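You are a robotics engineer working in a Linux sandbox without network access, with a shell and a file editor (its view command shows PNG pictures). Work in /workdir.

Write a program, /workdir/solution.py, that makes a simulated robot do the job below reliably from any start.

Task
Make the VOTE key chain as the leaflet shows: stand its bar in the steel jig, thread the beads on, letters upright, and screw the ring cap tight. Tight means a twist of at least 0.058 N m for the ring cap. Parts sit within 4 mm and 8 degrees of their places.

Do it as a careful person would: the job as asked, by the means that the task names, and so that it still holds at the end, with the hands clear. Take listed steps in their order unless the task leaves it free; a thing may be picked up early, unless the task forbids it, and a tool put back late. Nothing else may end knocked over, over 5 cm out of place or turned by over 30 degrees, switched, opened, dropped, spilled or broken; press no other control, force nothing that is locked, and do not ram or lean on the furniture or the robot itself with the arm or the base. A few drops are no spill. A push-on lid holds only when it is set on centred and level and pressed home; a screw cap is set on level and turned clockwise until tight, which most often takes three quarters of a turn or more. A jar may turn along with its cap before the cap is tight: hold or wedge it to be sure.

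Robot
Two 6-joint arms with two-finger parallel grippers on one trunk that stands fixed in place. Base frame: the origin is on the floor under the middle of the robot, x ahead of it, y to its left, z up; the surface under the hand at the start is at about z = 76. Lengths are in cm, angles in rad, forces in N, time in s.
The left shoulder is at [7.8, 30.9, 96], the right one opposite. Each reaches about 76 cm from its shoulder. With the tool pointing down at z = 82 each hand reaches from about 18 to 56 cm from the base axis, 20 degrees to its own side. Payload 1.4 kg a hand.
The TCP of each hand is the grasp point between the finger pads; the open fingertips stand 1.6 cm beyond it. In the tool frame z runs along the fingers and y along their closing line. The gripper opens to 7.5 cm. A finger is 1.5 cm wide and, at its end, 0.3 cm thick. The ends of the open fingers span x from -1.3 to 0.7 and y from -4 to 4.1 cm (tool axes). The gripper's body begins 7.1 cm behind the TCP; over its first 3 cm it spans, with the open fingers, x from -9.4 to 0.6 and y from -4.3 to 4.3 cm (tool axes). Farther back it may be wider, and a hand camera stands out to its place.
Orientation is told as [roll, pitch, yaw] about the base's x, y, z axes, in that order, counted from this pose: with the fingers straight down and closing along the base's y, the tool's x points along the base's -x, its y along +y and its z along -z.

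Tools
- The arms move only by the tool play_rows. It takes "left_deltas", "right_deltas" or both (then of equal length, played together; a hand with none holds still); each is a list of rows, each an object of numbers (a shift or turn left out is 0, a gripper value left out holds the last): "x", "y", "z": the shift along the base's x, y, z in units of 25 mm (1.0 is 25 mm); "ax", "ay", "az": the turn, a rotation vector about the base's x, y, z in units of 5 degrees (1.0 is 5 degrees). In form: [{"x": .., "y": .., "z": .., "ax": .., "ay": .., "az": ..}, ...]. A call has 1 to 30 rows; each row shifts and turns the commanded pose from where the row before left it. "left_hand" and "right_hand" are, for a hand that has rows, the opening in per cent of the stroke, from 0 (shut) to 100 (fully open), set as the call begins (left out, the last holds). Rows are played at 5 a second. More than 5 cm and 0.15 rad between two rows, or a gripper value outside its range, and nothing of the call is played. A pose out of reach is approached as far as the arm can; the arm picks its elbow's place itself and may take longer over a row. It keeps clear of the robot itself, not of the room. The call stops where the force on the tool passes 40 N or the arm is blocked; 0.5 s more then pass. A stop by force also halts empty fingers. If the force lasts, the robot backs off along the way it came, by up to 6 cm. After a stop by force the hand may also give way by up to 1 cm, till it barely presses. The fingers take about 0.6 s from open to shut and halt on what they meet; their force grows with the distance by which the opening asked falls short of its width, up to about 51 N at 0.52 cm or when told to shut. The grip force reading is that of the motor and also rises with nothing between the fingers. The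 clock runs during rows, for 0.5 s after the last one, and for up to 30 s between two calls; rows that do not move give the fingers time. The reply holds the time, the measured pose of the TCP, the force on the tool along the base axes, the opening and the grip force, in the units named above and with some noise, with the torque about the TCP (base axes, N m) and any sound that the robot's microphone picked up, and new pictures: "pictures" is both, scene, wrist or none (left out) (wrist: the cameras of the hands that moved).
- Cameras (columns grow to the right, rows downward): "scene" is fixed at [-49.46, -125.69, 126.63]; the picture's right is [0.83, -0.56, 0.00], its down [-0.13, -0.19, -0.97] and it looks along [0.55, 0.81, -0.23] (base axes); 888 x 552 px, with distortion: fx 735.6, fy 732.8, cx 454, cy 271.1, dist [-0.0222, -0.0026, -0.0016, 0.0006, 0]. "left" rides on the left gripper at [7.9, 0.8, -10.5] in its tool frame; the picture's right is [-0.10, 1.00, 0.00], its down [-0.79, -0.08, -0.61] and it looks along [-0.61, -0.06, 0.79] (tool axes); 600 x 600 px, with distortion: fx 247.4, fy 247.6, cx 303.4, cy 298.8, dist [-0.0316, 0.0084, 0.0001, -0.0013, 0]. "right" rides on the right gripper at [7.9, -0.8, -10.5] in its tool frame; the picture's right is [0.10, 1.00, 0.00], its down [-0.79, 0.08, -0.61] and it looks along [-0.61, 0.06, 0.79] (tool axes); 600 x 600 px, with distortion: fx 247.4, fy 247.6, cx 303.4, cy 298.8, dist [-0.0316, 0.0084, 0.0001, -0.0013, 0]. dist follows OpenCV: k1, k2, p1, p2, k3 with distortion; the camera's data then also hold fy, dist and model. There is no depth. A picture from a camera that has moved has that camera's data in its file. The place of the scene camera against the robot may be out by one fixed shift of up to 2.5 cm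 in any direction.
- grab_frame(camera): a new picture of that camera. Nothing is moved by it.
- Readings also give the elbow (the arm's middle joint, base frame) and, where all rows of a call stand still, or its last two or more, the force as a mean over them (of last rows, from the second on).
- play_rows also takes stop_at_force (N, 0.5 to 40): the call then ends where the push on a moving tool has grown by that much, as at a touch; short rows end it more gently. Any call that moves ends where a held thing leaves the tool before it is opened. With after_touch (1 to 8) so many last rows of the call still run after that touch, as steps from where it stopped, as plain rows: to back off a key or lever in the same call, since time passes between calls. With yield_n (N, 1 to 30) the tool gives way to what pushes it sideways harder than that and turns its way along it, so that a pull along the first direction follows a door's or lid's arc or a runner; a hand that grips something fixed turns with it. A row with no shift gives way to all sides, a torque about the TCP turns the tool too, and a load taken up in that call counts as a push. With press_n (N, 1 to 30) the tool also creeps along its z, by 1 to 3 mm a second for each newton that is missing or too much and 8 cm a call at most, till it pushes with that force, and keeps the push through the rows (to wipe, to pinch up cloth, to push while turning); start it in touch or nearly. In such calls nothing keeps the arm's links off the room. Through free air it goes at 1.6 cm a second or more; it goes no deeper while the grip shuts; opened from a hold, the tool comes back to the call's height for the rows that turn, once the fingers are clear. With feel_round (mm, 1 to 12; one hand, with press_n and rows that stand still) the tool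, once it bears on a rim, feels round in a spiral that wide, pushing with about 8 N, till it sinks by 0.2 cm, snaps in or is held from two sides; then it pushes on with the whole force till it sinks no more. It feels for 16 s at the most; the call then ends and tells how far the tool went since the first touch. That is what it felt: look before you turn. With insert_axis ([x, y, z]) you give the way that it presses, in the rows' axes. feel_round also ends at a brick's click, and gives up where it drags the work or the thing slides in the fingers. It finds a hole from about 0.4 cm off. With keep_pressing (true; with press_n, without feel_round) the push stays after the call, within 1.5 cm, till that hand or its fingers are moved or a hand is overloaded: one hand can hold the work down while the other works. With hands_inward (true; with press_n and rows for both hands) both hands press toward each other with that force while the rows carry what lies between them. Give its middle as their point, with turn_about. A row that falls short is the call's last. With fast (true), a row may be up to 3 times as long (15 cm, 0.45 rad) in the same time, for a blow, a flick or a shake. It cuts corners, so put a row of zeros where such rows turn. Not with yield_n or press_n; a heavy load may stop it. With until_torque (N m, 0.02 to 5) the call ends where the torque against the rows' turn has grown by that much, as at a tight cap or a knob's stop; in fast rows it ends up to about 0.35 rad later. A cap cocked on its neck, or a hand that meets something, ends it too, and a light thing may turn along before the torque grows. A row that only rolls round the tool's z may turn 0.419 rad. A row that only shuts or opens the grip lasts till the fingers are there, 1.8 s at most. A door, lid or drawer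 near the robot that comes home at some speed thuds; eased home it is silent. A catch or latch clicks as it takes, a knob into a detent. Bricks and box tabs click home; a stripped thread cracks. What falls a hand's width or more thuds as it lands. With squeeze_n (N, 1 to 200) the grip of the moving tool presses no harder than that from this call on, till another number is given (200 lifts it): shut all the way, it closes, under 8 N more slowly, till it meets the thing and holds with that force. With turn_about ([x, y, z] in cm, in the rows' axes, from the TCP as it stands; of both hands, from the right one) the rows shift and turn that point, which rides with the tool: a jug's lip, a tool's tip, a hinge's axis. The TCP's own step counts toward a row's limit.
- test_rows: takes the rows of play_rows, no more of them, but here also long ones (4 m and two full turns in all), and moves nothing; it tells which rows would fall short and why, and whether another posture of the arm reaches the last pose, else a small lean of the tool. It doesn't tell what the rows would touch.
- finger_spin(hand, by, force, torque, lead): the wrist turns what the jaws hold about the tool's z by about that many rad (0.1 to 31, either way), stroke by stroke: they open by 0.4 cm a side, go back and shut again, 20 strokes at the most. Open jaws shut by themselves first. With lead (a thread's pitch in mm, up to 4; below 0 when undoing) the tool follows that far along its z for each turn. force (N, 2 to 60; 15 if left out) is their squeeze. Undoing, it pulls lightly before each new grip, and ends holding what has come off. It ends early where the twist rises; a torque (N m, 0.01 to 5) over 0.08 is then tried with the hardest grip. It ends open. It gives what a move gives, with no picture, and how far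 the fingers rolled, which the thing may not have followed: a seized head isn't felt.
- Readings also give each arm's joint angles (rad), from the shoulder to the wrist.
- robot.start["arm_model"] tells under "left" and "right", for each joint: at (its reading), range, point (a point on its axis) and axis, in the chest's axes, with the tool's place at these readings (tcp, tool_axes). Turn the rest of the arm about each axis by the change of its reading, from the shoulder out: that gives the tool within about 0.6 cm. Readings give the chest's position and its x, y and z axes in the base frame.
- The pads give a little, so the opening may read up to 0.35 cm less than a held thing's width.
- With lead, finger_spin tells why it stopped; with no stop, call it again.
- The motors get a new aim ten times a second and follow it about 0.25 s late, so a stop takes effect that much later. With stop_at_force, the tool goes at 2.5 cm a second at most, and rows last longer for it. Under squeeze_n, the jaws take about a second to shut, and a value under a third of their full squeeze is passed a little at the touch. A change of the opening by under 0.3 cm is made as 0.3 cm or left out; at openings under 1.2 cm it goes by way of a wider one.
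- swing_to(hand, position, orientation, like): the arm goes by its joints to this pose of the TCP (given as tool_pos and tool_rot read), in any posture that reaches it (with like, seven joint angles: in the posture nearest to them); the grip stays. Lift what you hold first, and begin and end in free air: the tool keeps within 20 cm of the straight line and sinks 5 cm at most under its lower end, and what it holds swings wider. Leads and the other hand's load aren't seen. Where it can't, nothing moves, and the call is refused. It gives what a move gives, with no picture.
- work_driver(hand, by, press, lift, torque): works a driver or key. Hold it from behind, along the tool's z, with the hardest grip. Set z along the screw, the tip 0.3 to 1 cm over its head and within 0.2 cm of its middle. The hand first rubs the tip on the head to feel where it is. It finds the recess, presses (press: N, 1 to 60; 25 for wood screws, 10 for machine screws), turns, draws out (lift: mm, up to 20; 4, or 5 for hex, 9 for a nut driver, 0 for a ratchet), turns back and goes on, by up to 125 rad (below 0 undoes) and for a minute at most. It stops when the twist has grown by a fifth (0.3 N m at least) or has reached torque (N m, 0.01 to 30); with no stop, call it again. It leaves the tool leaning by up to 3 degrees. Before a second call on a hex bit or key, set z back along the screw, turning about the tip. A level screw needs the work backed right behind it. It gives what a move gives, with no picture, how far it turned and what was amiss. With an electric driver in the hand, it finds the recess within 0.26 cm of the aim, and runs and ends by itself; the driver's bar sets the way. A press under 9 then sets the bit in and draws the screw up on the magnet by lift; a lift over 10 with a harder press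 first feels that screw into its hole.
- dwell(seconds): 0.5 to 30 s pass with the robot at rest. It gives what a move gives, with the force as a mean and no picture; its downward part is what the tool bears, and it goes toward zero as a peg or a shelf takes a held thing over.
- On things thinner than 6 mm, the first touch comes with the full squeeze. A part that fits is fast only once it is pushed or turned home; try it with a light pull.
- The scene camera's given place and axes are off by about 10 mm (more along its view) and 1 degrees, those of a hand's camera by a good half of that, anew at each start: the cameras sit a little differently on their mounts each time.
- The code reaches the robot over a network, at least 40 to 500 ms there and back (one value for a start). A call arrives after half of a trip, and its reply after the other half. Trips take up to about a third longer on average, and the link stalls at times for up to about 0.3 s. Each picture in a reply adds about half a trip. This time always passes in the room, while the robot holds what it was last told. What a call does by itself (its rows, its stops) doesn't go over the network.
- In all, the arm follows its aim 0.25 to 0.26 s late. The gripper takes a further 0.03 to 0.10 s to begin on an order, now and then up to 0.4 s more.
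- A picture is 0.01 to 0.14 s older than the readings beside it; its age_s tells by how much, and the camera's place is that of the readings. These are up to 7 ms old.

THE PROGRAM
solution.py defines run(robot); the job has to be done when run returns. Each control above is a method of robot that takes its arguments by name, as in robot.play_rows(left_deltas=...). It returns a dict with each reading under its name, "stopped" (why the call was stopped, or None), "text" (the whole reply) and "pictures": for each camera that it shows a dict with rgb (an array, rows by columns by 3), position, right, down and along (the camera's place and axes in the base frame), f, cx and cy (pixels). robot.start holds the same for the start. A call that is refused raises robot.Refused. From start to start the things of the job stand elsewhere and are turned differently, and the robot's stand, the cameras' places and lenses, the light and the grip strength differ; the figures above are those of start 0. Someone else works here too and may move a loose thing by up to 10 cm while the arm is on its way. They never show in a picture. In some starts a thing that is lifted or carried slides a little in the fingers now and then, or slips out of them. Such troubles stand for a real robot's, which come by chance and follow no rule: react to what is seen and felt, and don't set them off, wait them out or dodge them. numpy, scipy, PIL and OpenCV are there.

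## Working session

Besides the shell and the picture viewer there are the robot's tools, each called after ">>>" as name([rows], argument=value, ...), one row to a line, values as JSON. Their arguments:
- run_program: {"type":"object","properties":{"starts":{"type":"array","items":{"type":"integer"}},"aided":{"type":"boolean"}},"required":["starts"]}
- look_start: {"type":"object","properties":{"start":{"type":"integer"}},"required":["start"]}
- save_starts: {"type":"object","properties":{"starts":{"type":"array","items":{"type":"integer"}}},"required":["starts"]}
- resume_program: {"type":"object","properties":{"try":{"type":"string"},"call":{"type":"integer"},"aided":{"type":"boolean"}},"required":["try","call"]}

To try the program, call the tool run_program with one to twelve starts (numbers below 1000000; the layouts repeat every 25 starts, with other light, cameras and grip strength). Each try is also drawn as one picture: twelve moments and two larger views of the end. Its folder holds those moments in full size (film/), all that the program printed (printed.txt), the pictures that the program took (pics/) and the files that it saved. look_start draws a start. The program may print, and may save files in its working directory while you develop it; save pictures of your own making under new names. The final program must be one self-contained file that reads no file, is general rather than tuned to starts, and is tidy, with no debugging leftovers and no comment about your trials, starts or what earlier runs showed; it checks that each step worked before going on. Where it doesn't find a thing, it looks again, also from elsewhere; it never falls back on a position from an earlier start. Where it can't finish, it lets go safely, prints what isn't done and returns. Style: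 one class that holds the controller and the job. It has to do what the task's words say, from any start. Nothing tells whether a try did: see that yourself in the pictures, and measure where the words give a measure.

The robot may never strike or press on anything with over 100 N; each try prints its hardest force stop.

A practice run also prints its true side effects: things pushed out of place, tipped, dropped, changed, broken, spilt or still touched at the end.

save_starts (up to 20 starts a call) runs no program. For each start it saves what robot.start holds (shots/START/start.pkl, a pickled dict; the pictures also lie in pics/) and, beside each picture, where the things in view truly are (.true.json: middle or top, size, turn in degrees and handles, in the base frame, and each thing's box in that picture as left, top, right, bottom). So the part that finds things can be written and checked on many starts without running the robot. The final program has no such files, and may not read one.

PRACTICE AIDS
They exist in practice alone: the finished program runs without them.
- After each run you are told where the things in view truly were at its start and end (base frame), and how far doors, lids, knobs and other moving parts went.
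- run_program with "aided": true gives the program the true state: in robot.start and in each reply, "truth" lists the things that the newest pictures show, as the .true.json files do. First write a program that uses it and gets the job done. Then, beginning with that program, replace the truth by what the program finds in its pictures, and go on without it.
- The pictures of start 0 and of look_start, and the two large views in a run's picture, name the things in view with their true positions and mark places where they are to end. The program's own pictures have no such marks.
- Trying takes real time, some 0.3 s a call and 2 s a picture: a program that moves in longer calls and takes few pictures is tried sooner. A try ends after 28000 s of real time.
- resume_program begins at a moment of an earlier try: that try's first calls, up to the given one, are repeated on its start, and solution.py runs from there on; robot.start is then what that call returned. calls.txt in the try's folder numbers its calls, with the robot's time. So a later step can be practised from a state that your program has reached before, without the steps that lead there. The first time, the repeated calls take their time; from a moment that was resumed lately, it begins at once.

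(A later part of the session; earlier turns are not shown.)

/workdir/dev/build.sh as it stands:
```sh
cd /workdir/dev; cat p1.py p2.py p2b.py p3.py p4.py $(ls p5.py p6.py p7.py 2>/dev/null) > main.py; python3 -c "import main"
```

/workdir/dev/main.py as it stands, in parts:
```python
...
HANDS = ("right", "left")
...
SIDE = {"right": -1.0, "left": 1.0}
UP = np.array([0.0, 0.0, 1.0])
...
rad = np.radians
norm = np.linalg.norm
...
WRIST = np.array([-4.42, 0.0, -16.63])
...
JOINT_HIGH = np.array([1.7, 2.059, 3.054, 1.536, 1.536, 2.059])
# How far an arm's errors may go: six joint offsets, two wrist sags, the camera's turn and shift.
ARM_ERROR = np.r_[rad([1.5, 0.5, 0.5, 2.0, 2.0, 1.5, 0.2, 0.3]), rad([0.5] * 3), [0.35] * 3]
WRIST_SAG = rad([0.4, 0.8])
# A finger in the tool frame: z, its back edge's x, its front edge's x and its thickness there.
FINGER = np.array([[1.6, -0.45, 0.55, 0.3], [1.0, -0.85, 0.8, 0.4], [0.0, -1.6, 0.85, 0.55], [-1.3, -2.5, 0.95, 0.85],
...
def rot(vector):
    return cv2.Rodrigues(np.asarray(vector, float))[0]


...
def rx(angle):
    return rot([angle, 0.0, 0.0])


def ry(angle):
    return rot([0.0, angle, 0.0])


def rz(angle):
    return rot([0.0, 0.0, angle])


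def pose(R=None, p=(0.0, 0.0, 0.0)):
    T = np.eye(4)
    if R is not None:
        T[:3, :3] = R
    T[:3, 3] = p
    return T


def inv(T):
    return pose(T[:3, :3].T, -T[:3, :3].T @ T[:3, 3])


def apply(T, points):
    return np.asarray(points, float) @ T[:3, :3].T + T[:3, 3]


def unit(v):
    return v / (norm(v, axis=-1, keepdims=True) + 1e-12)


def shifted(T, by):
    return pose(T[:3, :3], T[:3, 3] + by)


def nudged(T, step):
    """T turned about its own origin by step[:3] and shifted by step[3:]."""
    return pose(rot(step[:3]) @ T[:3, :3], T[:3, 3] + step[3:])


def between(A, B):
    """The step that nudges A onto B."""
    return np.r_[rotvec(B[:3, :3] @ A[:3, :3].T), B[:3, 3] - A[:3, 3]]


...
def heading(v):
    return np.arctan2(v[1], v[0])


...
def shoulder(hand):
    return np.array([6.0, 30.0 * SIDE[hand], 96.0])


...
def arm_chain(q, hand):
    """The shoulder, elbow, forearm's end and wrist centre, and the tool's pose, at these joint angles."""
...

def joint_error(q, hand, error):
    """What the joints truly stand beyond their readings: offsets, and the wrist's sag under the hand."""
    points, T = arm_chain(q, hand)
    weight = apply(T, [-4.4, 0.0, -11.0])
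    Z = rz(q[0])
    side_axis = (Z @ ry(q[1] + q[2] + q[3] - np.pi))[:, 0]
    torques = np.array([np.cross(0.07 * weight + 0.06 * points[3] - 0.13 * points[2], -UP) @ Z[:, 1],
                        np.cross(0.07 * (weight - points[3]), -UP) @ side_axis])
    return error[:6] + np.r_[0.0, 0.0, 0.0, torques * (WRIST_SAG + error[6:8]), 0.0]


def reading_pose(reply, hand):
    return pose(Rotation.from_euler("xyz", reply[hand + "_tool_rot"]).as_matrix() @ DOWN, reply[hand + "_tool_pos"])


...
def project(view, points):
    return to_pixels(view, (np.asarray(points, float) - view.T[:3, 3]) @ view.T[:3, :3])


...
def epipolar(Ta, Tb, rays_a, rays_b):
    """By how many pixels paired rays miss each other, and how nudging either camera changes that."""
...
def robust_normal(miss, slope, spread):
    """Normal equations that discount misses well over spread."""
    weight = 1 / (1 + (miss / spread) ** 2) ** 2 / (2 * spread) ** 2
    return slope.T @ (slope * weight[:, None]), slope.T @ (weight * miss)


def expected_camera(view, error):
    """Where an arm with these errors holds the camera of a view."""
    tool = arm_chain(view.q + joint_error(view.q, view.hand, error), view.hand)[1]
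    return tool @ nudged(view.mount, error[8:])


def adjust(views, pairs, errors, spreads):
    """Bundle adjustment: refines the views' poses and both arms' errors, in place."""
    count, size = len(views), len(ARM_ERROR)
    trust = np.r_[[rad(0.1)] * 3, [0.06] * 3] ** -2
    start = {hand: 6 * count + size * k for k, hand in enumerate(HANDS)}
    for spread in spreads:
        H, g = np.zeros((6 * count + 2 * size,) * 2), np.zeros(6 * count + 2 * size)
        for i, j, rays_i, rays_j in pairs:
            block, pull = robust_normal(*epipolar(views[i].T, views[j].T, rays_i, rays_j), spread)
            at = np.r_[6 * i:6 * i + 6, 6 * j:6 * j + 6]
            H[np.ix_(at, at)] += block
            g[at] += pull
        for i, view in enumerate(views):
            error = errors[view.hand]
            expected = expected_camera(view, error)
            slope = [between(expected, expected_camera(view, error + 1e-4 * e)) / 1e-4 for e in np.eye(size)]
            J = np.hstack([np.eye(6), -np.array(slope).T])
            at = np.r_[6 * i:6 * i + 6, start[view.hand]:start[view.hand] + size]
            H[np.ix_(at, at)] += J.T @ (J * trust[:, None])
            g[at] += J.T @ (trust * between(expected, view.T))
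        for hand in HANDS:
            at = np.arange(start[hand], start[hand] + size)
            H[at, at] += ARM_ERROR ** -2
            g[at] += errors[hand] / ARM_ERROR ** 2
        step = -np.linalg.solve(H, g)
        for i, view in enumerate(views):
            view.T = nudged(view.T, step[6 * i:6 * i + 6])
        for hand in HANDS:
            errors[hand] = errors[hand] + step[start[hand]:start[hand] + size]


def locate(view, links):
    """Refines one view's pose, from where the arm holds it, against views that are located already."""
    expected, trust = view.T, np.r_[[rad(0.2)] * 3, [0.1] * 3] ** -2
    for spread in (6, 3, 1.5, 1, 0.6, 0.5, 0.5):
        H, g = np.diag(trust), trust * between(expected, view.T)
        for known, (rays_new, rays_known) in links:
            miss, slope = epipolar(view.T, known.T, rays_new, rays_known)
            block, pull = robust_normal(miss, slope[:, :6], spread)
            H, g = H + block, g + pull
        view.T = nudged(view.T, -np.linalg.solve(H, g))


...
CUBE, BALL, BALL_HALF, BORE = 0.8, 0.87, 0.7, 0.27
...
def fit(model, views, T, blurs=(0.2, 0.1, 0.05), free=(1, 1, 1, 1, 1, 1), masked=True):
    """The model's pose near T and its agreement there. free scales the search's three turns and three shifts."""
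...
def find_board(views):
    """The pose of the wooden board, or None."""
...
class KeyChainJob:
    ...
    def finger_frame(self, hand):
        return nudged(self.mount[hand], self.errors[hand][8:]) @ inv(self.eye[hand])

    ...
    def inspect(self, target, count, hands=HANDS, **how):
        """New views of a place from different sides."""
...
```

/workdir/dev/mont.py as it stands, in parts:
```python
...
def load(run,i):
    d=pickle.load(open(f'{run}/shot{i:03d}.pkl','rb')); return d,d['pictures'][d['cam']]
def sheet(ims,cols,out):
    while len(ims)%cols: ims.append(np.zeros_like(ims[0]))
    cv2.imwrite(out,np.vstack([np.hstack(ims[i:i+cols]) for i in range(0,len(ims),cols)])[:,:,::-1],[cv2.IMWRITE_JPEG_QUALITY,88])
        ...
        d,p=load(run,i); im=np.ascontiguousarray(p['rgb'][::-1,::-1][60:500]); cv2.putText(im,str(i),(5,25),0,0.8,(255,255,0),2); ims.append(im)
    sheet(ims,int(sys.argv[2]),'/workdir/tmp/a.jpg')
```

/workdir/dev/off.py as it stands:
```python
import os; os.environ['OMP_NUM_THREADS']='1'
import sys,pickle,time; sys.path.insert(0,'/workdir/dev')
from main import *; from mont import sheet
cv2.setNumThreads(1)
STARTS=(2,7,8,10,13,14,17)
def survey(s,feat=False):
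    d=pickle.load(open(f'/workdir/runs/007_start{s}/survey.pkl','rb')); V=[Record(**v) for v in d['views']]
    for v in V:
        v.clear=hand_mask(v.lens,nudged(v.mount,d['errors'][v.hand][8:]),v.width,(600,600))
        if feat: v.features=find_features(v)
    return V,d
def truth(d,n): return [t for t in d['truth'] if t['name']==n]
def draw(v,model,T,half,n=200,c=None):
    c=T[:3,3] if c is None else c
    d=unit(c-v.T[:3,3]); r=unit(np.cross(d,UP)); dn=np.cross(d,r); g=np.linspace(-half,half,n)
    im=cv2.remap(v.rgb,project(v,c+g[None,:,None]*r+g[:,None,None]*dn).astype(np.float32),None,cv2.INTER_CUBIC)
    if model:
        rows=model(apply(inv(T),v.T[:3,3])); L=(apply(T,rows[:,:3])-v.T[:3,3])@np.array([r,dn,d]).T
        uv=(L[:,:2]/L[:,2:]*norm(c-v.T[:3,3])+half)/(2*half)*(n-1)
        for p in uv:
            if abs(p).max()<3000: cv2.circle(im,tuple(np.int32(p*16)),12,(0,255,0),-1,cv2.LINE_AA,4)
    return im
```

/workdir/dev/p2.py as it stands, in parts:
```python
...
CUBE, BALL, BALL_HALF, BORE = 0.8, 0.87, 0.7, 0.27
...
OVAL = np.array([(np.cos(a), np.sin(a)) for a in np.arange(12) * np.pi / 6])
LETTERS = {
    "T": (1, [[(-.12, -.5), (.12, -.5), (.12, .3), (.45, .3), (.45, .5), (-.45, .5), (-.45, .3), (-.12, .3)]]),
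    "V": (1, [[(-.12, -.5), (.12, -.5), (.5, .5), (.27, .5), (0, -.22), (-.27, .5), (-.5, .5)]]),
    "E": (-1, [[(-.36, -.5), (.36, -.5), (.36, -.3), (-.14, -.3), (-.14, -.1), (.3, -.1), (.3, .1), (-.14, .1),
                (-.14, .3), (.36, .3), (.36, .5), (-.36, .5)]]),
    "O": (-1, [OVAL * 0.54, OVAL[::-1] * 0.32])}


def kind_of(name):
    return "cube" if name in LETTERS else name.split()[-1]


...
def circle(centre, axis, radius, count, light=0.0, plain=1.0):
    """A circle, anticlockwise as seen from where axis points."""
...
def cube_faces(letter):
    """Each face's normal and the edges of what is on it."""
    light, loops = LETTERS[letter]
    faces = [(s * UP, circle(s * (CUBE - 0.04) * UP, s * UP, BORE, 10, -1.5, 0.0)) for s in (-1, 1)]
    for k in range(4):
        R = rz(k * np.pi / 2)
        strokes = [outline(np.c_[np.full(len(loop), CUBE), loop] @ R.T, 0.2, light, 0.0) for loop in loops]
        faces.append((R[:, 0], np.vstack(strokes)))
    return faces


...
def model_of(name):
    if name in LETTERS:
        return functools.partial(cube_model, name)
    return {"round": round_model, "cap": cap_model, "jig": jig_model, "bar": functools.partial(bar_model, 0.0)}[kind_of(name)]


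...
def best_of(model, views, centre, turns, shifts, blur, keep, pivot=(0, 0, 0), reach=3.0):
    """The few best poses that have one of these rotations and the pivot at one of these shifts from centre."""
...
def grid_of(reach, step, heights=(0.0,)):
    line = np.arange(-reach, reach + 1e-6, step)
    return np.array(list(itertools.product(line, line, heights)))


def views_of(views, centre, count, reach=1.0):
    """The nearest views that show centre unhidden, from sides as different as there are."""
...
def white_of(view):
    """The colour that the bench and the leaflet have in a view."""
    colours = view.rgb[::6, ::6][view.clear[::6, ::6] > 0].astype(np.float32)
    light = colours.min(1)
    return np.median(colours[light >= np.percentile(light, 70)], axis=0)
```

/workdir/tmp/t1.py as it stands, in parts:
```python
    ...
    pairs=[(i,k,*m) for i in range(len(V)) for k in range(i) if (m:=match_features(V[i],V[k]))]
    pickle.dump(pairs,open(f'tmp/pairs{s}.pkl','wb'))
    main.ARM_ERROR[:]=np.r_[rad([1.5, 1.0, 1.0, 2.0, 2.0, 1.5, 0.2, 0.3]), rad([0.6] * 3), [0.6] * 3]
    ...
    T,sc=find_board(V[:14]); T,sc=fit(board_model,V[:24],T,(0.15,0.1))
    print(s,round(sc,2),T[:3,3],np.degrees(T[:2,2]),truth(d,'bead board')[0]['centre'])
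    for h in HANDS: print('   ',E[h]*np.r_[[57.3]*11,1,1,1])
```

```bash
cd /workdir; cat > tmp/t2.py <<'E'
import sys; sys.path.insert(0,'/workdir/dev')
from off import *
import main,inspect
np.set_printoptions(suppress=True,precision=2,linewidth=200)
src=inspect.getsource(adjust).replace("[rad(0.1)] * 3, [0.06] * 3","[rad(0.4)] * 3, [0.25] * 3"); exec(src,vars(main))
main.ARM_ERROR[:]=np.r_[rad([1.5, 1.0, 1.0, 2.0, 2.0, 1.5, 0.2, 0.3]), rad([0.6] * 3), [0.6] * 3]
D=[]
for s in STARTS:
    V,d=survey(s); pairs=pickle.load(open(f'tmp/pairs{s}.pkl','rb'))
    E=dict(d['errors']); adjust(V,pairs,E,[6,4,3,2,1.5,1,.7,.5,.5,.5]); main.adjust(V,pairs,E,[1,.5,.5,.4,.4,.4])
    T,sc=find_board(V[:14]); T,sc=fit(board_model,V[:24],T,(0.15,0.1))
    if T[1,0]<0: T=T@pose(rz(np.pi))
    t=truth(d,'bead board')[0]; L=pose(rz(rad(t['yaw']+180)),[*t['centre'][:2],76.8])@inv(T)
    n=[sum((abs(epipolar(V[a].T,V[b].T,x,y)[0])<.7).sum() for a,b,x,y in pairs if i in (a,b)) for i in range(len(V))]
    D.append([(v.hand,v.q,v.mount,L@v.T,k) for v,k in zip(V,n)])
pickle.dump(D,open('tmp/anch.pkl','wb'))
E
python3 tmp/t2.py
cat > tmp/t3.py <<'E'
import sys; sys.path.insert(0,'/workdir/dev')
from off import *
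import main
np.set_printoptions(suppress=True,precision=2,linewidth=200)
D=pickle.load(open('tmp/anch.pkl','rb'))
PR=np.r_[rad([1.5, 1.5, 1.5, 2.0, 2.0, 2.0, 0.1, 0.1]), rad([0.5] * 3), [0.6] * 3]
names=['j2c','j3c','j4c','sag2','sag3','sag4','sag5','upper','fore','wl','out','shy','shx','shz','wx','wz','scale']
base=(main.UPPER_ARM,main.FOREARM,main.WRIST_LINK,main.SHOULDER_OUT,main.WRIST.copy())
def cam(h,q,M,e,x):
    pts,T=arm_chain(q,h); w=apply(T,[-4.4,0,-11.]); Y=rz(q[0])[:,1]
    t2=np.cross((pts[0]+pts[1])/2*1.0+(pts[1]+pts[2])/2*.8+pts[3]*.6+w*.7-3.1*pts[0],-UP)@Y/60
    t3=np.cross((pts[1]+pts[2])/2*.8+pts[3]*.6+w*.7-2.1*pts[1],-UP)@Y/45
    e=e.copy(); e[6:8]+=rad(x[5:7])
    qq=q+joint_error(q,h,e)+rad([0,x[0]+x[3]*t2,x[1]+x[4]*t3,x[2],0,0])
    p2,T=arm_chain(qq,h); sh=shoulder(h)
    d=x[7]*unit(p2[1]-p2[0])+x[8]*unit(p2[2]-p2[1])+x[9]*unit(p2[3]-p2[2])+x[10]*unit(p2[0]-sh)+np.array([x[12],x[11]*SIDE[h],x[13]])+T[:3,0]*x[14]+T[:3,2]*x[15]
    return shifted(T,d)@nudged(M,e[8:])
nx=len(names); rows=[];rhs=[]; N=nx+len(D)*35
W=np.r_[[1/rad(.1)]*3,[1/.07]*3]
P=np.zeros(N)
def build(P):
    J=[];r=[]
    for k,d in enumerate(D):
        o=nx+35*k
        for h,q,M,T,n in d:
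            if n<100: continue
            oe=o+7+14*HANDS.index(h); idx=np.r_[0:nx,o:o+7,oe:oe+14]
            def f(p):
                g=p[nx:nx+7]; c=np.array([46,5,76.8]); Tg=pose(rot(g[:3])@T[:3,:3],c+(1+g[6]+p[16]/100)*rot(g[:3])@(T[:3,3]-c)+g[3:6])
                return between(cam(h,q,M,p[nx+7:],p[:nx]),Tg)*W
            p=P[idx]; f0=f(p); B=np.zeros((6,N))
            for i in range(len(p)):
                pp=p.copy(); pp[i]+=1e-4; B[:,idx[i]]=(f(pp)-f0)/1e-4
            J.append(B); r.append(f0)
    return np.vstack(J),np.concatenate(r)
def solve(J,r,P,free):
    pr=np.concatenate([[2. if n in free else 1e-5 for n in names]]+[np.r_[rad([.3,.3,.4]),.1,.1,.1,.02,PR,PR]]*len(D))
    H=J.T@J+np.diag(pr**-2); st=-np.linalg.solve(H,J.T@r+P/pr**2); Pn=P+st
    return Pn,((r+J@st)**2).sum()+((Pn/pr)**2).sum(),np.sqrt(np.diag(np.linalg.inv(H)))
for it in range(2):
    J,r=build(P); P,c,sd=solve(J,r,P,[]); print(c,len(r))
J,r=build(P)
free=[]
for it in range(5):
    res=sorted((solve(J,r,P,free+[n])[1],n) for n in names if n not in free)
    print([(round(c),n) for c,n in res[:5]]); free.append(res[0][1]); Pn,c,sd=solve(J,r,P,free)
    print({n:(round(Pn[i],2),round(sd[i],2)) for i,n in enumerate(names) if n in free})
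print(np.array([Pn[nx+35*k+7:nx+35*k+35] for k in range(len(D))]).reshape(-1,14)*np.r_[[57.3]*11,1,1,1])
print([round(Pn[nx+35*k+6]*100,2) for k in range(len(D))])
E
python3 tmp/t3.py
```

```text
1668.0922784959193 1104
1634.1425151240792 1104
[(1524, 'sag2'), (1562, 'shz'), (1620, 'wl'), (1623, 'fore'), (1624, 'out')]
{'sag2': (np.float64(0.23), np.float64(0.02))}
[(1475, 'shz'), (1519, 'shx'), (1519, 'sag3'), (1523, 'wl'), (1523, 'sag4')]
{'sag2': (np.float64(0.21), np.float64(0.02)), 'shz': (np.float64(0.47), np.float64(0.07))}
[(1467, 'shx'), (1471, 'sag5'), (1473, 'out'), (1473, 'fore'), (1473, 'wl')]
{'sag2': (np.float64(0.22), np.float64(0.02)), 'shx': (np.float64(0.12), np.float64(0.05)), 'shz': (np.float64(0.48), np.float64(0.07))}
[(1463, 'sag5'), (1465, 'wl'), (1466, 'sag3'), (1466, 'sag4'), (1466, 'j2c')]
{'sag2': (np.float64(0.21), np.float64(0.02)), 'sag5': (np.float64(0.25), np.float64(0.12)), 'shx': (np.float64(0.14), np.float64(0.05)), 'shz': (np.float64(0.5), np.float64(0.07))}
[(1461, 'wl'), (1461, 'sag3'), (1462, 'j2c'), (1462, 'sag4'), (1463, 'upper')]
{'sag2': (np.float64(0.22), np.float64(0.02)), 'sag5': (np.float64(0.25), np.float64(0.12)), 'wl': (np.float64(0.04), np.float64(0.03)), 'shx': (np.float64(0.13), np.float64(0.05)), 'shz': (np.float64(0.53), np.float64(0.07))}
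[[ 0.05 -0.22  0.68 -2.95  1.47 -5.5  -0.09  0.   -0.37 -0.21 -0.31 -0.56 -0.21  0.84]
 [-0.15  0.37  0.04 -1.29  1.81 -2.28 -0.05  0.    0.43  0.14 -0.07 -0.69 -0.54  0.37]
 [-0.83  0.86 -0.04  2.18  0.68 -1.26 -0.03  0.02 -0.07  0.21 -0.1  -0.51  0.2   0.75]
 [ 0.07  0.81 -0.19  1.89 -0.04 -2.96  0.02 -0.03  0.79  0.17 -0.28  0.33  0.67 -0.11]
 [-0.44  0.69 -0.14  1.31  0.39 -0.45  0.04 -0.02 -0.12 -0.28  0.09  0.15 -0.84  0.74]
 [-0.43  0.8  -0.24  1.48  1.51  1.52  0.12 -0.01 -0.49  0.64  0.08 -0.26  0.11 -0.69]
 [ 0.79  0.6  -0.1  -1.05 -2.44  1.89 -0.06 -0.02  0.13 -0.26  0.02 -0.33  0.7   0.38]
 [ 0.88  0.4   0.26 -0.7  -2.23 -1.11 -0.04  0.03 -0.17 -0.51 -0.11  1.25  0.37 -0.45]
 [-2.13  0.82 -0.43  2.51  1.06 -4.52 -0.03 -0.01 -0.14  0.7  -0.35  0.21  0.45 -0.89]
 [-1.35 -0.34  0.63 -2.61 -0.65 -0.08  0.05 -0.02 -0.02  0.69  0.   -0.1  -0.05 -0.23]
 [-0.72  0.48  0.05 -0.63 -1.27  0.67 -0.01  0.03 -0.51  0.62  0.03 -0.67  0.13 -0.19]
 [-1.19 -0.45  0.76 -3.99 -0.36 -1.61 -0.1   0.04 -0.55 -0.02 -0.08  0.67 -0.1  -0.38]
 [-0.07 -0.01  0.31  0.9  -1.03 -0.35  0.01 -0.02 -0.04 -0.26 -0.05  1.29  0.1  -0.65]
 [-1.04  0.4  -0.54  0.2   1.33  0.62 -0.01  0.01  0.64  0.37  0.06 -0.47 -0.16  0.3 ]]
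[np.float64(-0.2), np.float64(0.38), np.float64(0.44), np.float64(0.03), np.float64(0.14), np.float64(-0.55), np.float64(0.25)]
```

```bash
cd /workdir; python3 - <<'E'
s=open('dev/p1.py').read()
a=s.index("# How far an arm's errors"); b=s.index("# A finger in the tool frame")
s=s[:a]+'''# How far an arm's errors may go: six joint offsets, and its camera's turn and shift.
ARM_ERROR = np.r_[rad([1.2, 0.7, 0.6, 2.0, 1.5, 2.5]), rad([0.5] * 3), [0.6] * 3]
'''+s[b:]
a=s.index("def joint_error"); b=s.index("def reading_pose")
s=s[:a]+'''def joint_error(q, hand, error):
    """What the joints truly stand beyond their readings: their offsets, and their sag under the arm's weight."""
    (root, elbow, forearm, wrist), T = arm_chain(q, hand)
    palm, slope = apply(T, [-4.4, 0.0, -11.0]), q[1] + q[2] + q[3]
    out, side = np.array([np.cos(q[0]), np.sin(q[0]), 0.0]), np.array([-np.sin(q[0]), np.cos(q[0]), 0.0])
    shoulder_sag = 0.0033 * (elbow - root) + 0.0015 * (forearm - root) + 0.0022 * (wrist - root) + 0.0026 * (palm - root)
    pitch_sag = 0.028 * (palm - forearm) + 0.024 * (wrist - forearm)
    side_sag = 0.056 * (palm - wrist) @ side * np.cos(slope)
    return error[:6] + rad([0.0, shoulder_sag @ out, 0.0, pitch_sag @ out, side_sag, 0.0])


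'''+s[b:]
a=s.index("def expected_camera"); b=s.index("def locate")
s=s[:a]+'''def expected_camera(view, error):
    """Where an arm with these errors holds the camera of a view."""
    tool = arm_chain(view.q + joint_error(view.q, view.hand, error), view.hand)[1]
    return tool @ nudged(view.mount, error[6:])


def adjust(views, pairs, errors, spreads):
    """Bundle adjustment: refines the views' poses and both arms' errors, in place."""
    count, size = len(views), len(ARM_ERROR)
    start = {hand: 6 * count + size * k for k, hand in enumerate(HANDS)}
    slopes = []
    for view in views:
        expected = expected_camera(view, errors[view.hand])
        tried = [between(expected, expected_camera(view, errors[view.hand] + 1e-4 * e)) / 1e-4 for e in np.eye(size)]
        slopes.append(np.hstack([np.eye(6), -np.array(tried).T]))
    for spread in spreads:
        H, g = np.zeros((6 * count + 2 * size,) * 2), np.zeros(6 * count + 2 * size)
        for i, j, rays_i, rays_j in pairs:
            block, pull = robust_normal(*epipolar(views[i].T, views[j].T, rays_i, rays_j), spread)
            at = np.r_[6 * i:6 * i + 6, 6 * j:6 * j + 6]
            H[np.ix_(at, at)] += block
            g[at] += pull
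        for i, (view, J) in enumerate(zip(views, slopes)):
            at = np.r_[6 * i:6 * i + 6, start[view.hand]:start[view.hand] + size]
            H[np.ix_(at, at)] += J.T @ (J / ARM_NOISE[:, None] ** 2)
            g[at] += J.T @ (between(expected_camera(view, errors[view.hand]), view.T) / ARM_NOISE ** 2)
        for hand in HANDS:
            at = np.arange(start[hand], start[hand] + size)
            H[at, at] += ARM_ERROR ** -2
            g[at] += errors[hand] / ARM_ERROR ** 2
        step = -np.linalg.solve(H, g)
        for i, view in enumerate(views):
            view.T = nudged(view.T, step[6 * i:6 * i + 6])
        for hand in HANDS:
            errors[hand] = errors[hand] + step[start[hand]:start[hand] + size]


'''+s[b:]
s=s.replace("# A finger in the tool frame","ARM_NOISE = np.r_[rad([0.1] * 3), [0.06] * 3]\n# A finger in the tool frame")
open('dev/p1.py','w').write(s)
s=open('dev/p4.py').read()
s=s.replace("self.errors[hand][8:]","self.errors[hand][6:]")
open('dev/p4.py','w').write(s)
E
cp dev/main.py tmp/oldmain.py; bash dev/build.sh
cat > tmp/t2.py <<'E'
import sys; sys.path.insert(0,'/workdir/dev'); sys.path.insert(0,'/workdir/tmp')
from off import *
import oldmain
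np.set_printoptions(suppress=True,precision=2,linewidth=200)
for q in ([.3,.5,1.5,.5,.5,.4],[-.3,.7,1.2,.1,-.6,-1.]):
    print(np.degrees(joint_error(np.array(q),'left',np.zeros(12))),np.degrees(oldmain.joint_error(np.array(q),'left',np.zeros(14))))
E
python3 tmp/t2.py
```

```text
[ 0.    0.31  0.    0.31 -0.12  0.  ] [ 0.    0.    0.    0.31 -0.12  0.  ]
[0.   0.36 0.   0.47 0.07 0.  ] [0.   0.   0.   0.47 0.07 0.  ]
```

```bash
cd /workdir
python3 - <<'E'
s=open('dev/off.py').read()
s+='''
def levelled(s):
    V,d=survey(s); Ts,B,tr,E=pickle.load(open(f'/workdir/tmp/lev{s}.pkl','rb'))
    for v,T in zip(V,Ts): v.T=T
    d['truth']=tr; d['board']=B; d['errors']=E
    return V,d
np.set_printoptions(suppress=True,precision=2,linewidth=200)
K6=np.array([57.3]*3+[1]*3)
NAMES={'V':'blue v bead','O':'silver o bead','T':'red t bead','E':'gold e bead','round':'round bead','cap':'ring cap','jig':'beading jig','bar':'key chain bar'}
'''
open('dev/off.py','w').write(s)
E
cat > dev/mklev.py <<'E'
from off import *
for s in STARTS:
    V,d=survey(s); pairs=pickle.load(open(f'/workdir/tmp/pairs{s}.pkl','rb'))
    E={h:np.delete(d['errors'][h],[6,7]) for h in HANDS}; adjust(V,pairs,E,[6,4,3,2,1.5,1,.7,.5,.5,.5,.5])
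    T,sc=find_board(V[:14]); T,sc=fit(board_model,V[:24],T,(0.15,0.1))
    if T[1,0]<0: T=T@pose(rz(np.pi))
    B=pose(rz(heading(T[:3,0])),[*T[:2,3],76.8]); L=B@inv(T)
    t=truth(d,'bead board')[0]; M=B@inv(pose(rz(rad(t['yaw']+180)),[*t['centre'][:2],76.8]))
    tr=[dict(t,centre=apply(M,t['centre']),yaw=t.get('yaw',0)+np.degrees(heading(M[:3,0]))) for t in d['truth']]
    print(s,T[:3,3],np.degrees(T[:2,2]))
    pickle.dump(([L@v.T for v in V],B,tr,E),open(f'/workdir/tmp/lev{s}.pkl','wb'))
E
cd dev; python3 mklev.py; cd ..
cat > tmp/t1.py <<'E'
import sys; sys.path.insert(0,'/workdir/dev')
from off import *
def layers(views,low,high,height,step):
    xs, ys = np.arange(low[0], high[0], step), np.arange(low[1], high[1], step)
    places = np.stack(np.broadcast_arrays(xs[:, None], ys[None, :], height), axis=-1)
    L,M=[],[]
    for view in views:
        pixels = project(view, places).astype(np.float32)
        sight = view.T[:3, 3] - places
        far = norm(sight, axis=-1)
        M.append(np.float32(cv2.remap(view.clear, pixels, None, cv2.INTER_NEAREST) * (sight[..., 2] / far) ** 2 / far ** 2))
        L.append(cv2.remap(view.rgb, pixels, None, cv2.INTER_LINEAR) / white_of(view))
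    return np.array(L),np.array(M),places
ims=[]
for s in (2,8,10,17):
    V,d=levelled(s); b=d['board'][:3,3]
    L,M,P=layers(V[:14],b[:2]-[12,34],b[:2]+[16,22],77.2,0.1)
    o=np.argsort(L.sum(-1),0); c=np.cumsum(np.take_along_axis(M,o,0),0); k=np.take_along_axis(o,(c>=c[-1]/2).argmax(0)[None],0)
    med=np.take_along_axis(L,k[...,None],0)[0]
    mean=(L*M[...,None]**2).sum(0)/((M**2).sum(0)[...,None]+1e-12)
    im=np.uint8(np.clip(mean*200,0,255)); bg=cv2.medianBlur(im,51)
    an=norm(np.float32(im)-bg,axis=-1); an=cv2.morphologyEx(cv2.morphologyEx(an,cv2.MORPH_CLOSE,np.ones((5,5))),cv2.MORPH_OPEN,np.ones((9,9)))
    ims+=[np.uint8(np.clip(med*200,0,255))[::-1,::-1],im[::-1,::-1],np.uint8(np.clip(an*3,0,255))[::-1,::-1,None].repeat(3,2)]
sheet(ims,3,'/workdir/tmp/a.jpg')
E
python3 tmp/t1.py
```

```text
2 [51.73  1.38 75.98] [ 0.59 -0.03]
7 [39.78 10.83 76.34] [ 1.32 -0.01]
8 [44.94 11.07 76.18] [1.08 0.3 ]
10 [45.91 10.75 76.02] [ 1.14 -0.01]
13 [46.24 14.26 76.24] [0.65 0.12]
14 [45.5  15.23 76.28] [ 0.21 -0.18]
17 [49.23  4.17 76.46] [0.4  0.22]
```

View /workdir/tmp/a.jpg

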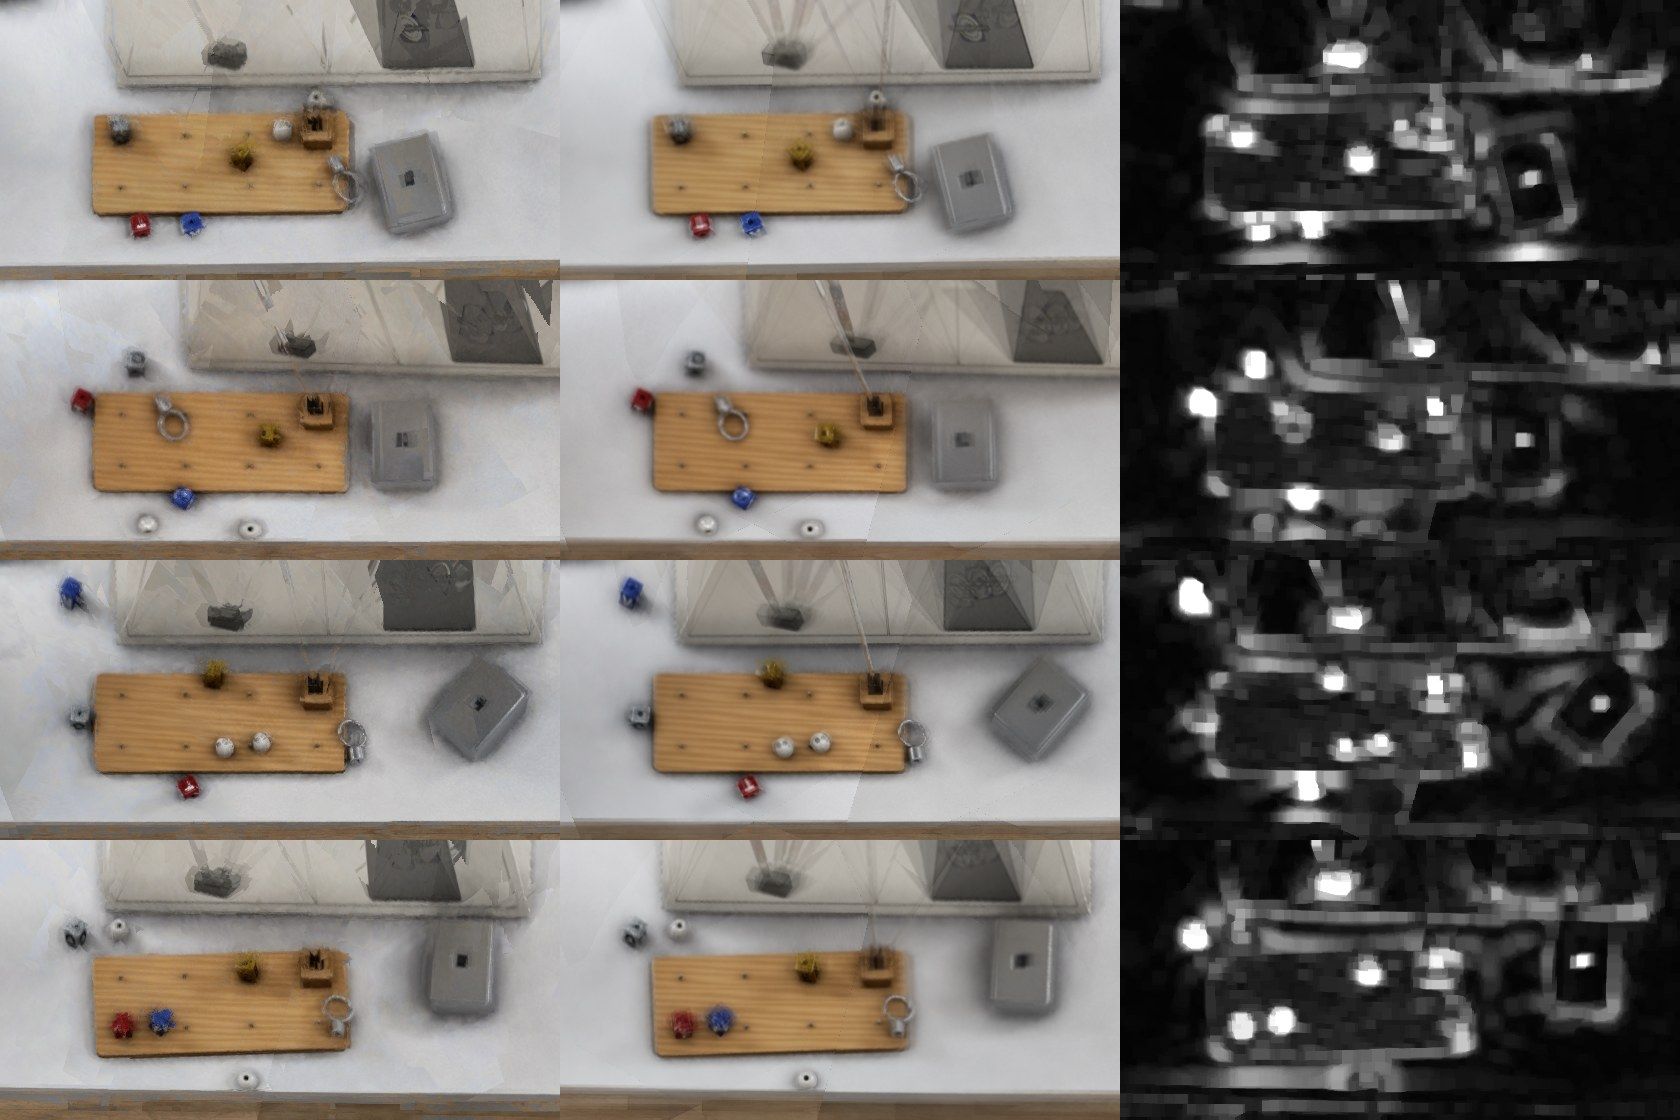

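```bash
cd /workdir; cat > tmp/t1.py <<'E'
import sys; sys.path.insert(0,'/workdir/dev')
from off import *
acc={}
g=np.linspace(-1.2,1.2,241)
for s in STARTS:
    V,d=levelled(s)
    for n in 'VOTE':
        t=truth(d,NAMES[n])[0]
        if t['tilt']: continue
        T0=pose(rz(rad(t['yaw'])),t['centre']); W=views_of(V,T0[:3,3],7)
        t0=time.process_time(); T,sc=fit(model_of(n),W,T0)
        print(s,n,round(sc,2),between(T0,T)*K6,round(time.process_time()-t0,2))
        for v in W:
            e=apply(inv(T),v.T[:3,3])
            for k in range(5):
                R=rz(k*np.pi/2) if k<4 else ry(-np.pi/2); c=unit(e)@R[:,0]
                if c>0.5:
                    P=CUBE*R[:,0]+g[None,:,None]*R[:,1]-g[:,None,None]*R[:,2]
                    im=cv2.remap(v.rgb,project(v,apply(T,P)).astype(np.float32),None,cv2.INTER_CUBIC)/white_of(v)
                    w=c**2/norm(e)**3*cv2.Laplacian(v.rgb,cv2.CV_32F).var()**.5; a=acc.setdefault((k==4,n),[0,0]); a[0]+=w*im; a[1]+=w
ims=[]
for k in sorted(acc):
    im=acc[k][0]/acc[k][1]; im=np.uint8(np.clip(im*230,0,255)); im=cv2.resize(im,(361,361),interpolation=cv2.INTER_CUBIC)
    for i in range(0,361,30):
        for j in range(0,361,30): im[i:i+2,j:j+2]=(0,255,0)
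    ims.append(im)
sheet(ims,4,'/workdir/tmp/a.jpg')
E
python3 tmp/t1.py
```

```text
2 V 0.45 [ 2.7   1.21  2.42 -0.07  0.02  0.05] 0.15
2 O 0.41 [ 7.46  0.93  3.77 -0.08  0.1   0.12] 0.15
2 E 0.43 [ 0.07  2.5   1.32  0.02  0.   -0.04] 0.16
7 O 0.51 [ 1.81  1.21  0.87 -0.03  0.03  0.04] 0.16
7 E 0.46 [0.55 0.11 0.32 0.   0.01 0.01] 0.15
8 T 0.49 [-0.51 -0.64  0.84  0.06  0.05  0.1 ] 0.14
8 E 0.48 [ 0.8   0.81  0.55 -0.   -0.03  0.01] 0.16
10 V 0.55 [-0.91  0.32  1.56 -0.1   0.03  0.11] 0.14
10 O 0.49 [ 0.49  3.23 -0.43 -0.03  0.01  0.03] 0.14
10 E 0.47 [ 2.3   0.6   0.79 -0.   -0.01  0.05] 0.15
13 V 0.61 [-1.45  0.8  -1.16 -0.01 -0.05  0.08] 0.15
13 T 0.56 [-0.98 -0.26 -0.91  0.02 -0.03  0.05] 0.15
13 E 0.51 [ 4.43  2.03 -0.47 -0.   -0.04 -0.02] 0.15
14 V 0.59 [-0.94  0.57 -2.6  -0.03 -0.02  0.08] 0.15
14 O 0.52 [ 2.22  0.93 -0.32  0.01  0.01  0.03] 0.15
14 T 0.57 [-0.97  0.83 -1.58  0.02 -0.01  0.04] 0.14
14 E 0.59 [ 0.11  0.77  0.04 -0.11 -0.02  0.05] 0.15
17 V 0.58 [1.32 0.52 0.11 0.   0.04 0.06] 0.14
17 O 0.43 [-0.02  3.41 -0.35 -0.08  0.07  0.04] 0.14
17 T 0.54 [ 0.99  0.89 -0.8   0.02  0.03  0.06] 0.15
17 E 0.52 [ 0.37  2.55 -0.19  0.06 -0.01 -0.  ] 0.15
```

View /workdir/tmp/a.jpg

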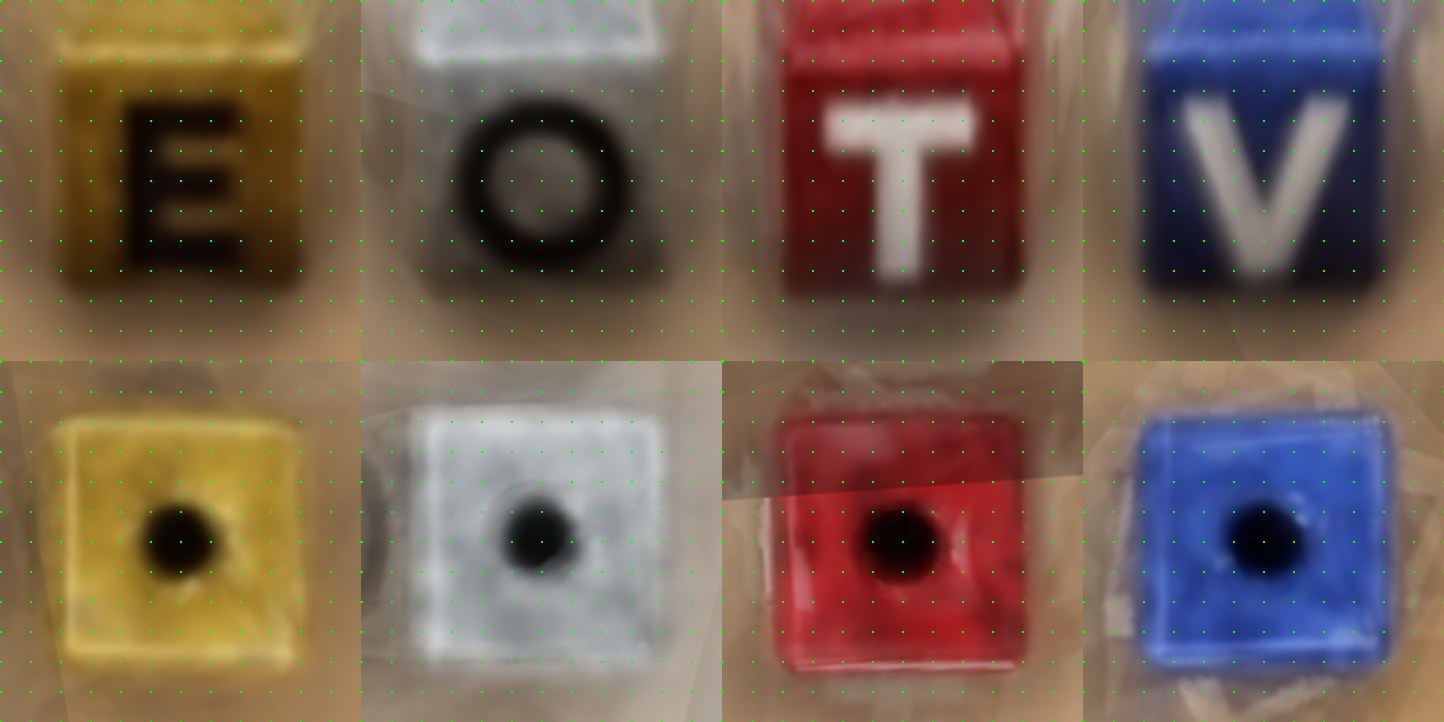

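```bash
cd /workdir; python3 - <<'E'
s=open('dev/p2.py').read()
a=s.index('LETTERS = {'); b=s.index("def kind_of")
s=s[:a]+'''LETTERS = {
    "T": (1, [[(-.15, -.6), (.15, -.6), (.15, .26), (.5, .26), (.5, .6), (-.5, .6), (-.5, .26), (-.15, .26)]]),
    "V": (1, [[(-.15, -.6), (.15, -.6), (.56, .6), (.26, .6), (0, -.23), (-.26, .6), (-.56, .6)]]),
    "E": (-1, [[(-.38, -.55), (.4, -.55), (.4, -.33), (-.13, -.33), (-.13, -.11), (.33, -.11), (.33, .11),
                (-.13, .11), (-.13, .33), (.4, .33), (.4, .55), (-.38, .55)]]),
    "O": (-1, [OVAL * 0.58, OVAL[::-1] * 0.35])}


'''+s[b:]
s=s.replace("np.full(len(loop), CUBE), loop]","np.full(len(loop), CUBE + 0.02), loop]").replace("circle(s * (CUBE - 0.04) * UP, s * UP, BORE","circle(s * (CUBE - 0.08) * UP, s * UP, BORE")
open('dev/p2.py','w').write(s)
E
bash dev/build.sh
cat > tmp/t1.py <<'E'
import sys; sys.path.insert(0,'/workdir/dev')
from off import *
ims=[]
for s in STARTS:
    V,d=levelled(s)
    for t in truth(d,'round bead')[:2]:
        if t['tilt'] not in (0,180): continue
        T0=pose(rz(rad(t['yaw'])),t['centre']); W=views_of(V,T0[:3,3],7)
        T,sc=fit(round_model,W,T0)
        print(s,round(sc,2),between(T0,T)*K6)
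        if s in (2,7,13): ims+=[draw(v,round_model if k else None,T,1.4,180) for k in (0,1) for v in W[:2]]
    t=truth(d,'ring cap')[0]; W=views_of(V,t['centre'],7)
    Rs=[rz(a)@rx(rad(t['tilt']))@rz(b) for a in rad(np.arange(0,360,15)) for b in rad([-30,0,30] if t['tilt'] else [0])]
    t0=time.process_time()
    C=best_of(cap_model,W,t['centre'],Rs,grid_of(.6,.2,(-.3,0,.3)),.2,4,np.array([0,0,2.15]),4)
    T,sc=max((fit(cap_model,W,c) for c in C),key=lambda a:a[1])
    print(s,'cap',round(sc,2),apply(T,[0,0,2.15])-t['centre'],np.degrees([np.arccos(T[2,2]),heading(T[:3,0]),np.arcsin(T[2,0])]),t['tilt'],round(t['yaw']),round(time.process_time()-t0,1))
    if s in (2,7,10,13,14): ims+=[draw(v,cap_model if k else None,T,2.7,180,t['centre']) for k in (0,1) for v in W[:2]]
    t=truth(d,'beading jig')[0]; T0=pose(rz(rad(t['yaw'])),t['centre']+[0,0,1.1]); W=views_of(V,T0[:3,3],7)
    T,sc=fit(jig_model,W,T0); print(s,'jig',round(sc,2),between(T0,T)*K6)
    if s in (2,7): ims+=[draw(v,jig_model if k else None,T,6 if k else 1.5,180) for k in (0,1) for v in W[:2]]
sheet(ims,8,'/workdir/tmp/a.jpg')
E
python3 tmp/t1.py
```

```text
2 0.53 [ 2.18 -4.25 18.29  0.21 -0.05 -0.07]
2 0.62 [-0.84 -0.45 -3.37  0.08 -0.03 -0.04]
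2 cap 0.4 [ 0.11 -0.03  0.01] [109.13 -48.59 -25.38] 109 -50 1.0
2 jig 0.62 [-0.87 -0.22 -0.68  0.05 -0.08 -0.  ]
7 0.56 [  3.04   0.6  -35.57   0.04   0.03  -0.01]
7 0.67 [ 2.78 -0.39 11.22  0.03  0.06 -0.04]
7 cap 0.4 [ 0.02  0.05 -0.1 ] [ 0.96 89.83 -0.17] 0 -90 0.7
7 jig 0.51 [ 0.52  0.74  1.4   0.07  0.01 -0.08]
8 0.56 [  0.74   2.1  -13.45   0.02  -0.07  -0.  ]
8 cap 0.49 [ 0.04 -0.04  0.08] [ 96.93 -59.5   -9.68] 97 -59 1.0
8 jig 0.47 [-0.1   1.06 -0.83  0.12  0.04 -0.1 ]
10 0.65 [ 0.14  0.51 -3.12  0.02 -0.    0.03]
10 0.7 [-0.45  2.19 -3.45  0.   -0.03  0.03]
10 cap 0.39 [-0.01  0.07 -0.04] [89.19 99.07 20.06] 89 99 1.0
10 jig 0.56 [ 0.43  0.18  0.33  0.01 -0.04 -0.04]
13 0.54 [ 1.07  2.21 -3.75  0.01  0.    0.03]
13 0.64 [-3.02 -1.73  0.87  0.01 -0.02  0.08]
13 cap 0.45 [0.05 0.03 0.06] [ 79.73 -62.39  -4.99] 81 -62 1.0
13 jig 0.53 [ 1.22 -0.31  0.42 -0.04  0.01 -0.02]
14 0.61 [  2.22  -1.78 -11.31  -0.11  -0.     0.01]
14 0.52 [  3.39  -1.13 -18.53  -0.11   0.14   0.01]
14 cap 0.45 [0.01 0.11 0.07] [ 114.31 -100.88   -9.77] 114 -99 1.0
14 jig 0.55 [ 0.42  0.59 -0.48 -0.16  0.02 -0.03]
17 0.53 [-1.59 -2.02 -2.04  0.05  0.1  -0.01]
17 0.6 [ 0.81 -0.56 -4.2   0.04 -0.02  0.04]
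17 cap 0.44 [ 0.09 -0.03 -0.05] [98.4  87.16 10.09] 98 88 1.0
17 jig 0.51 [ 0.13 -0.22  0.41  0.24  0.   -0.16]
```

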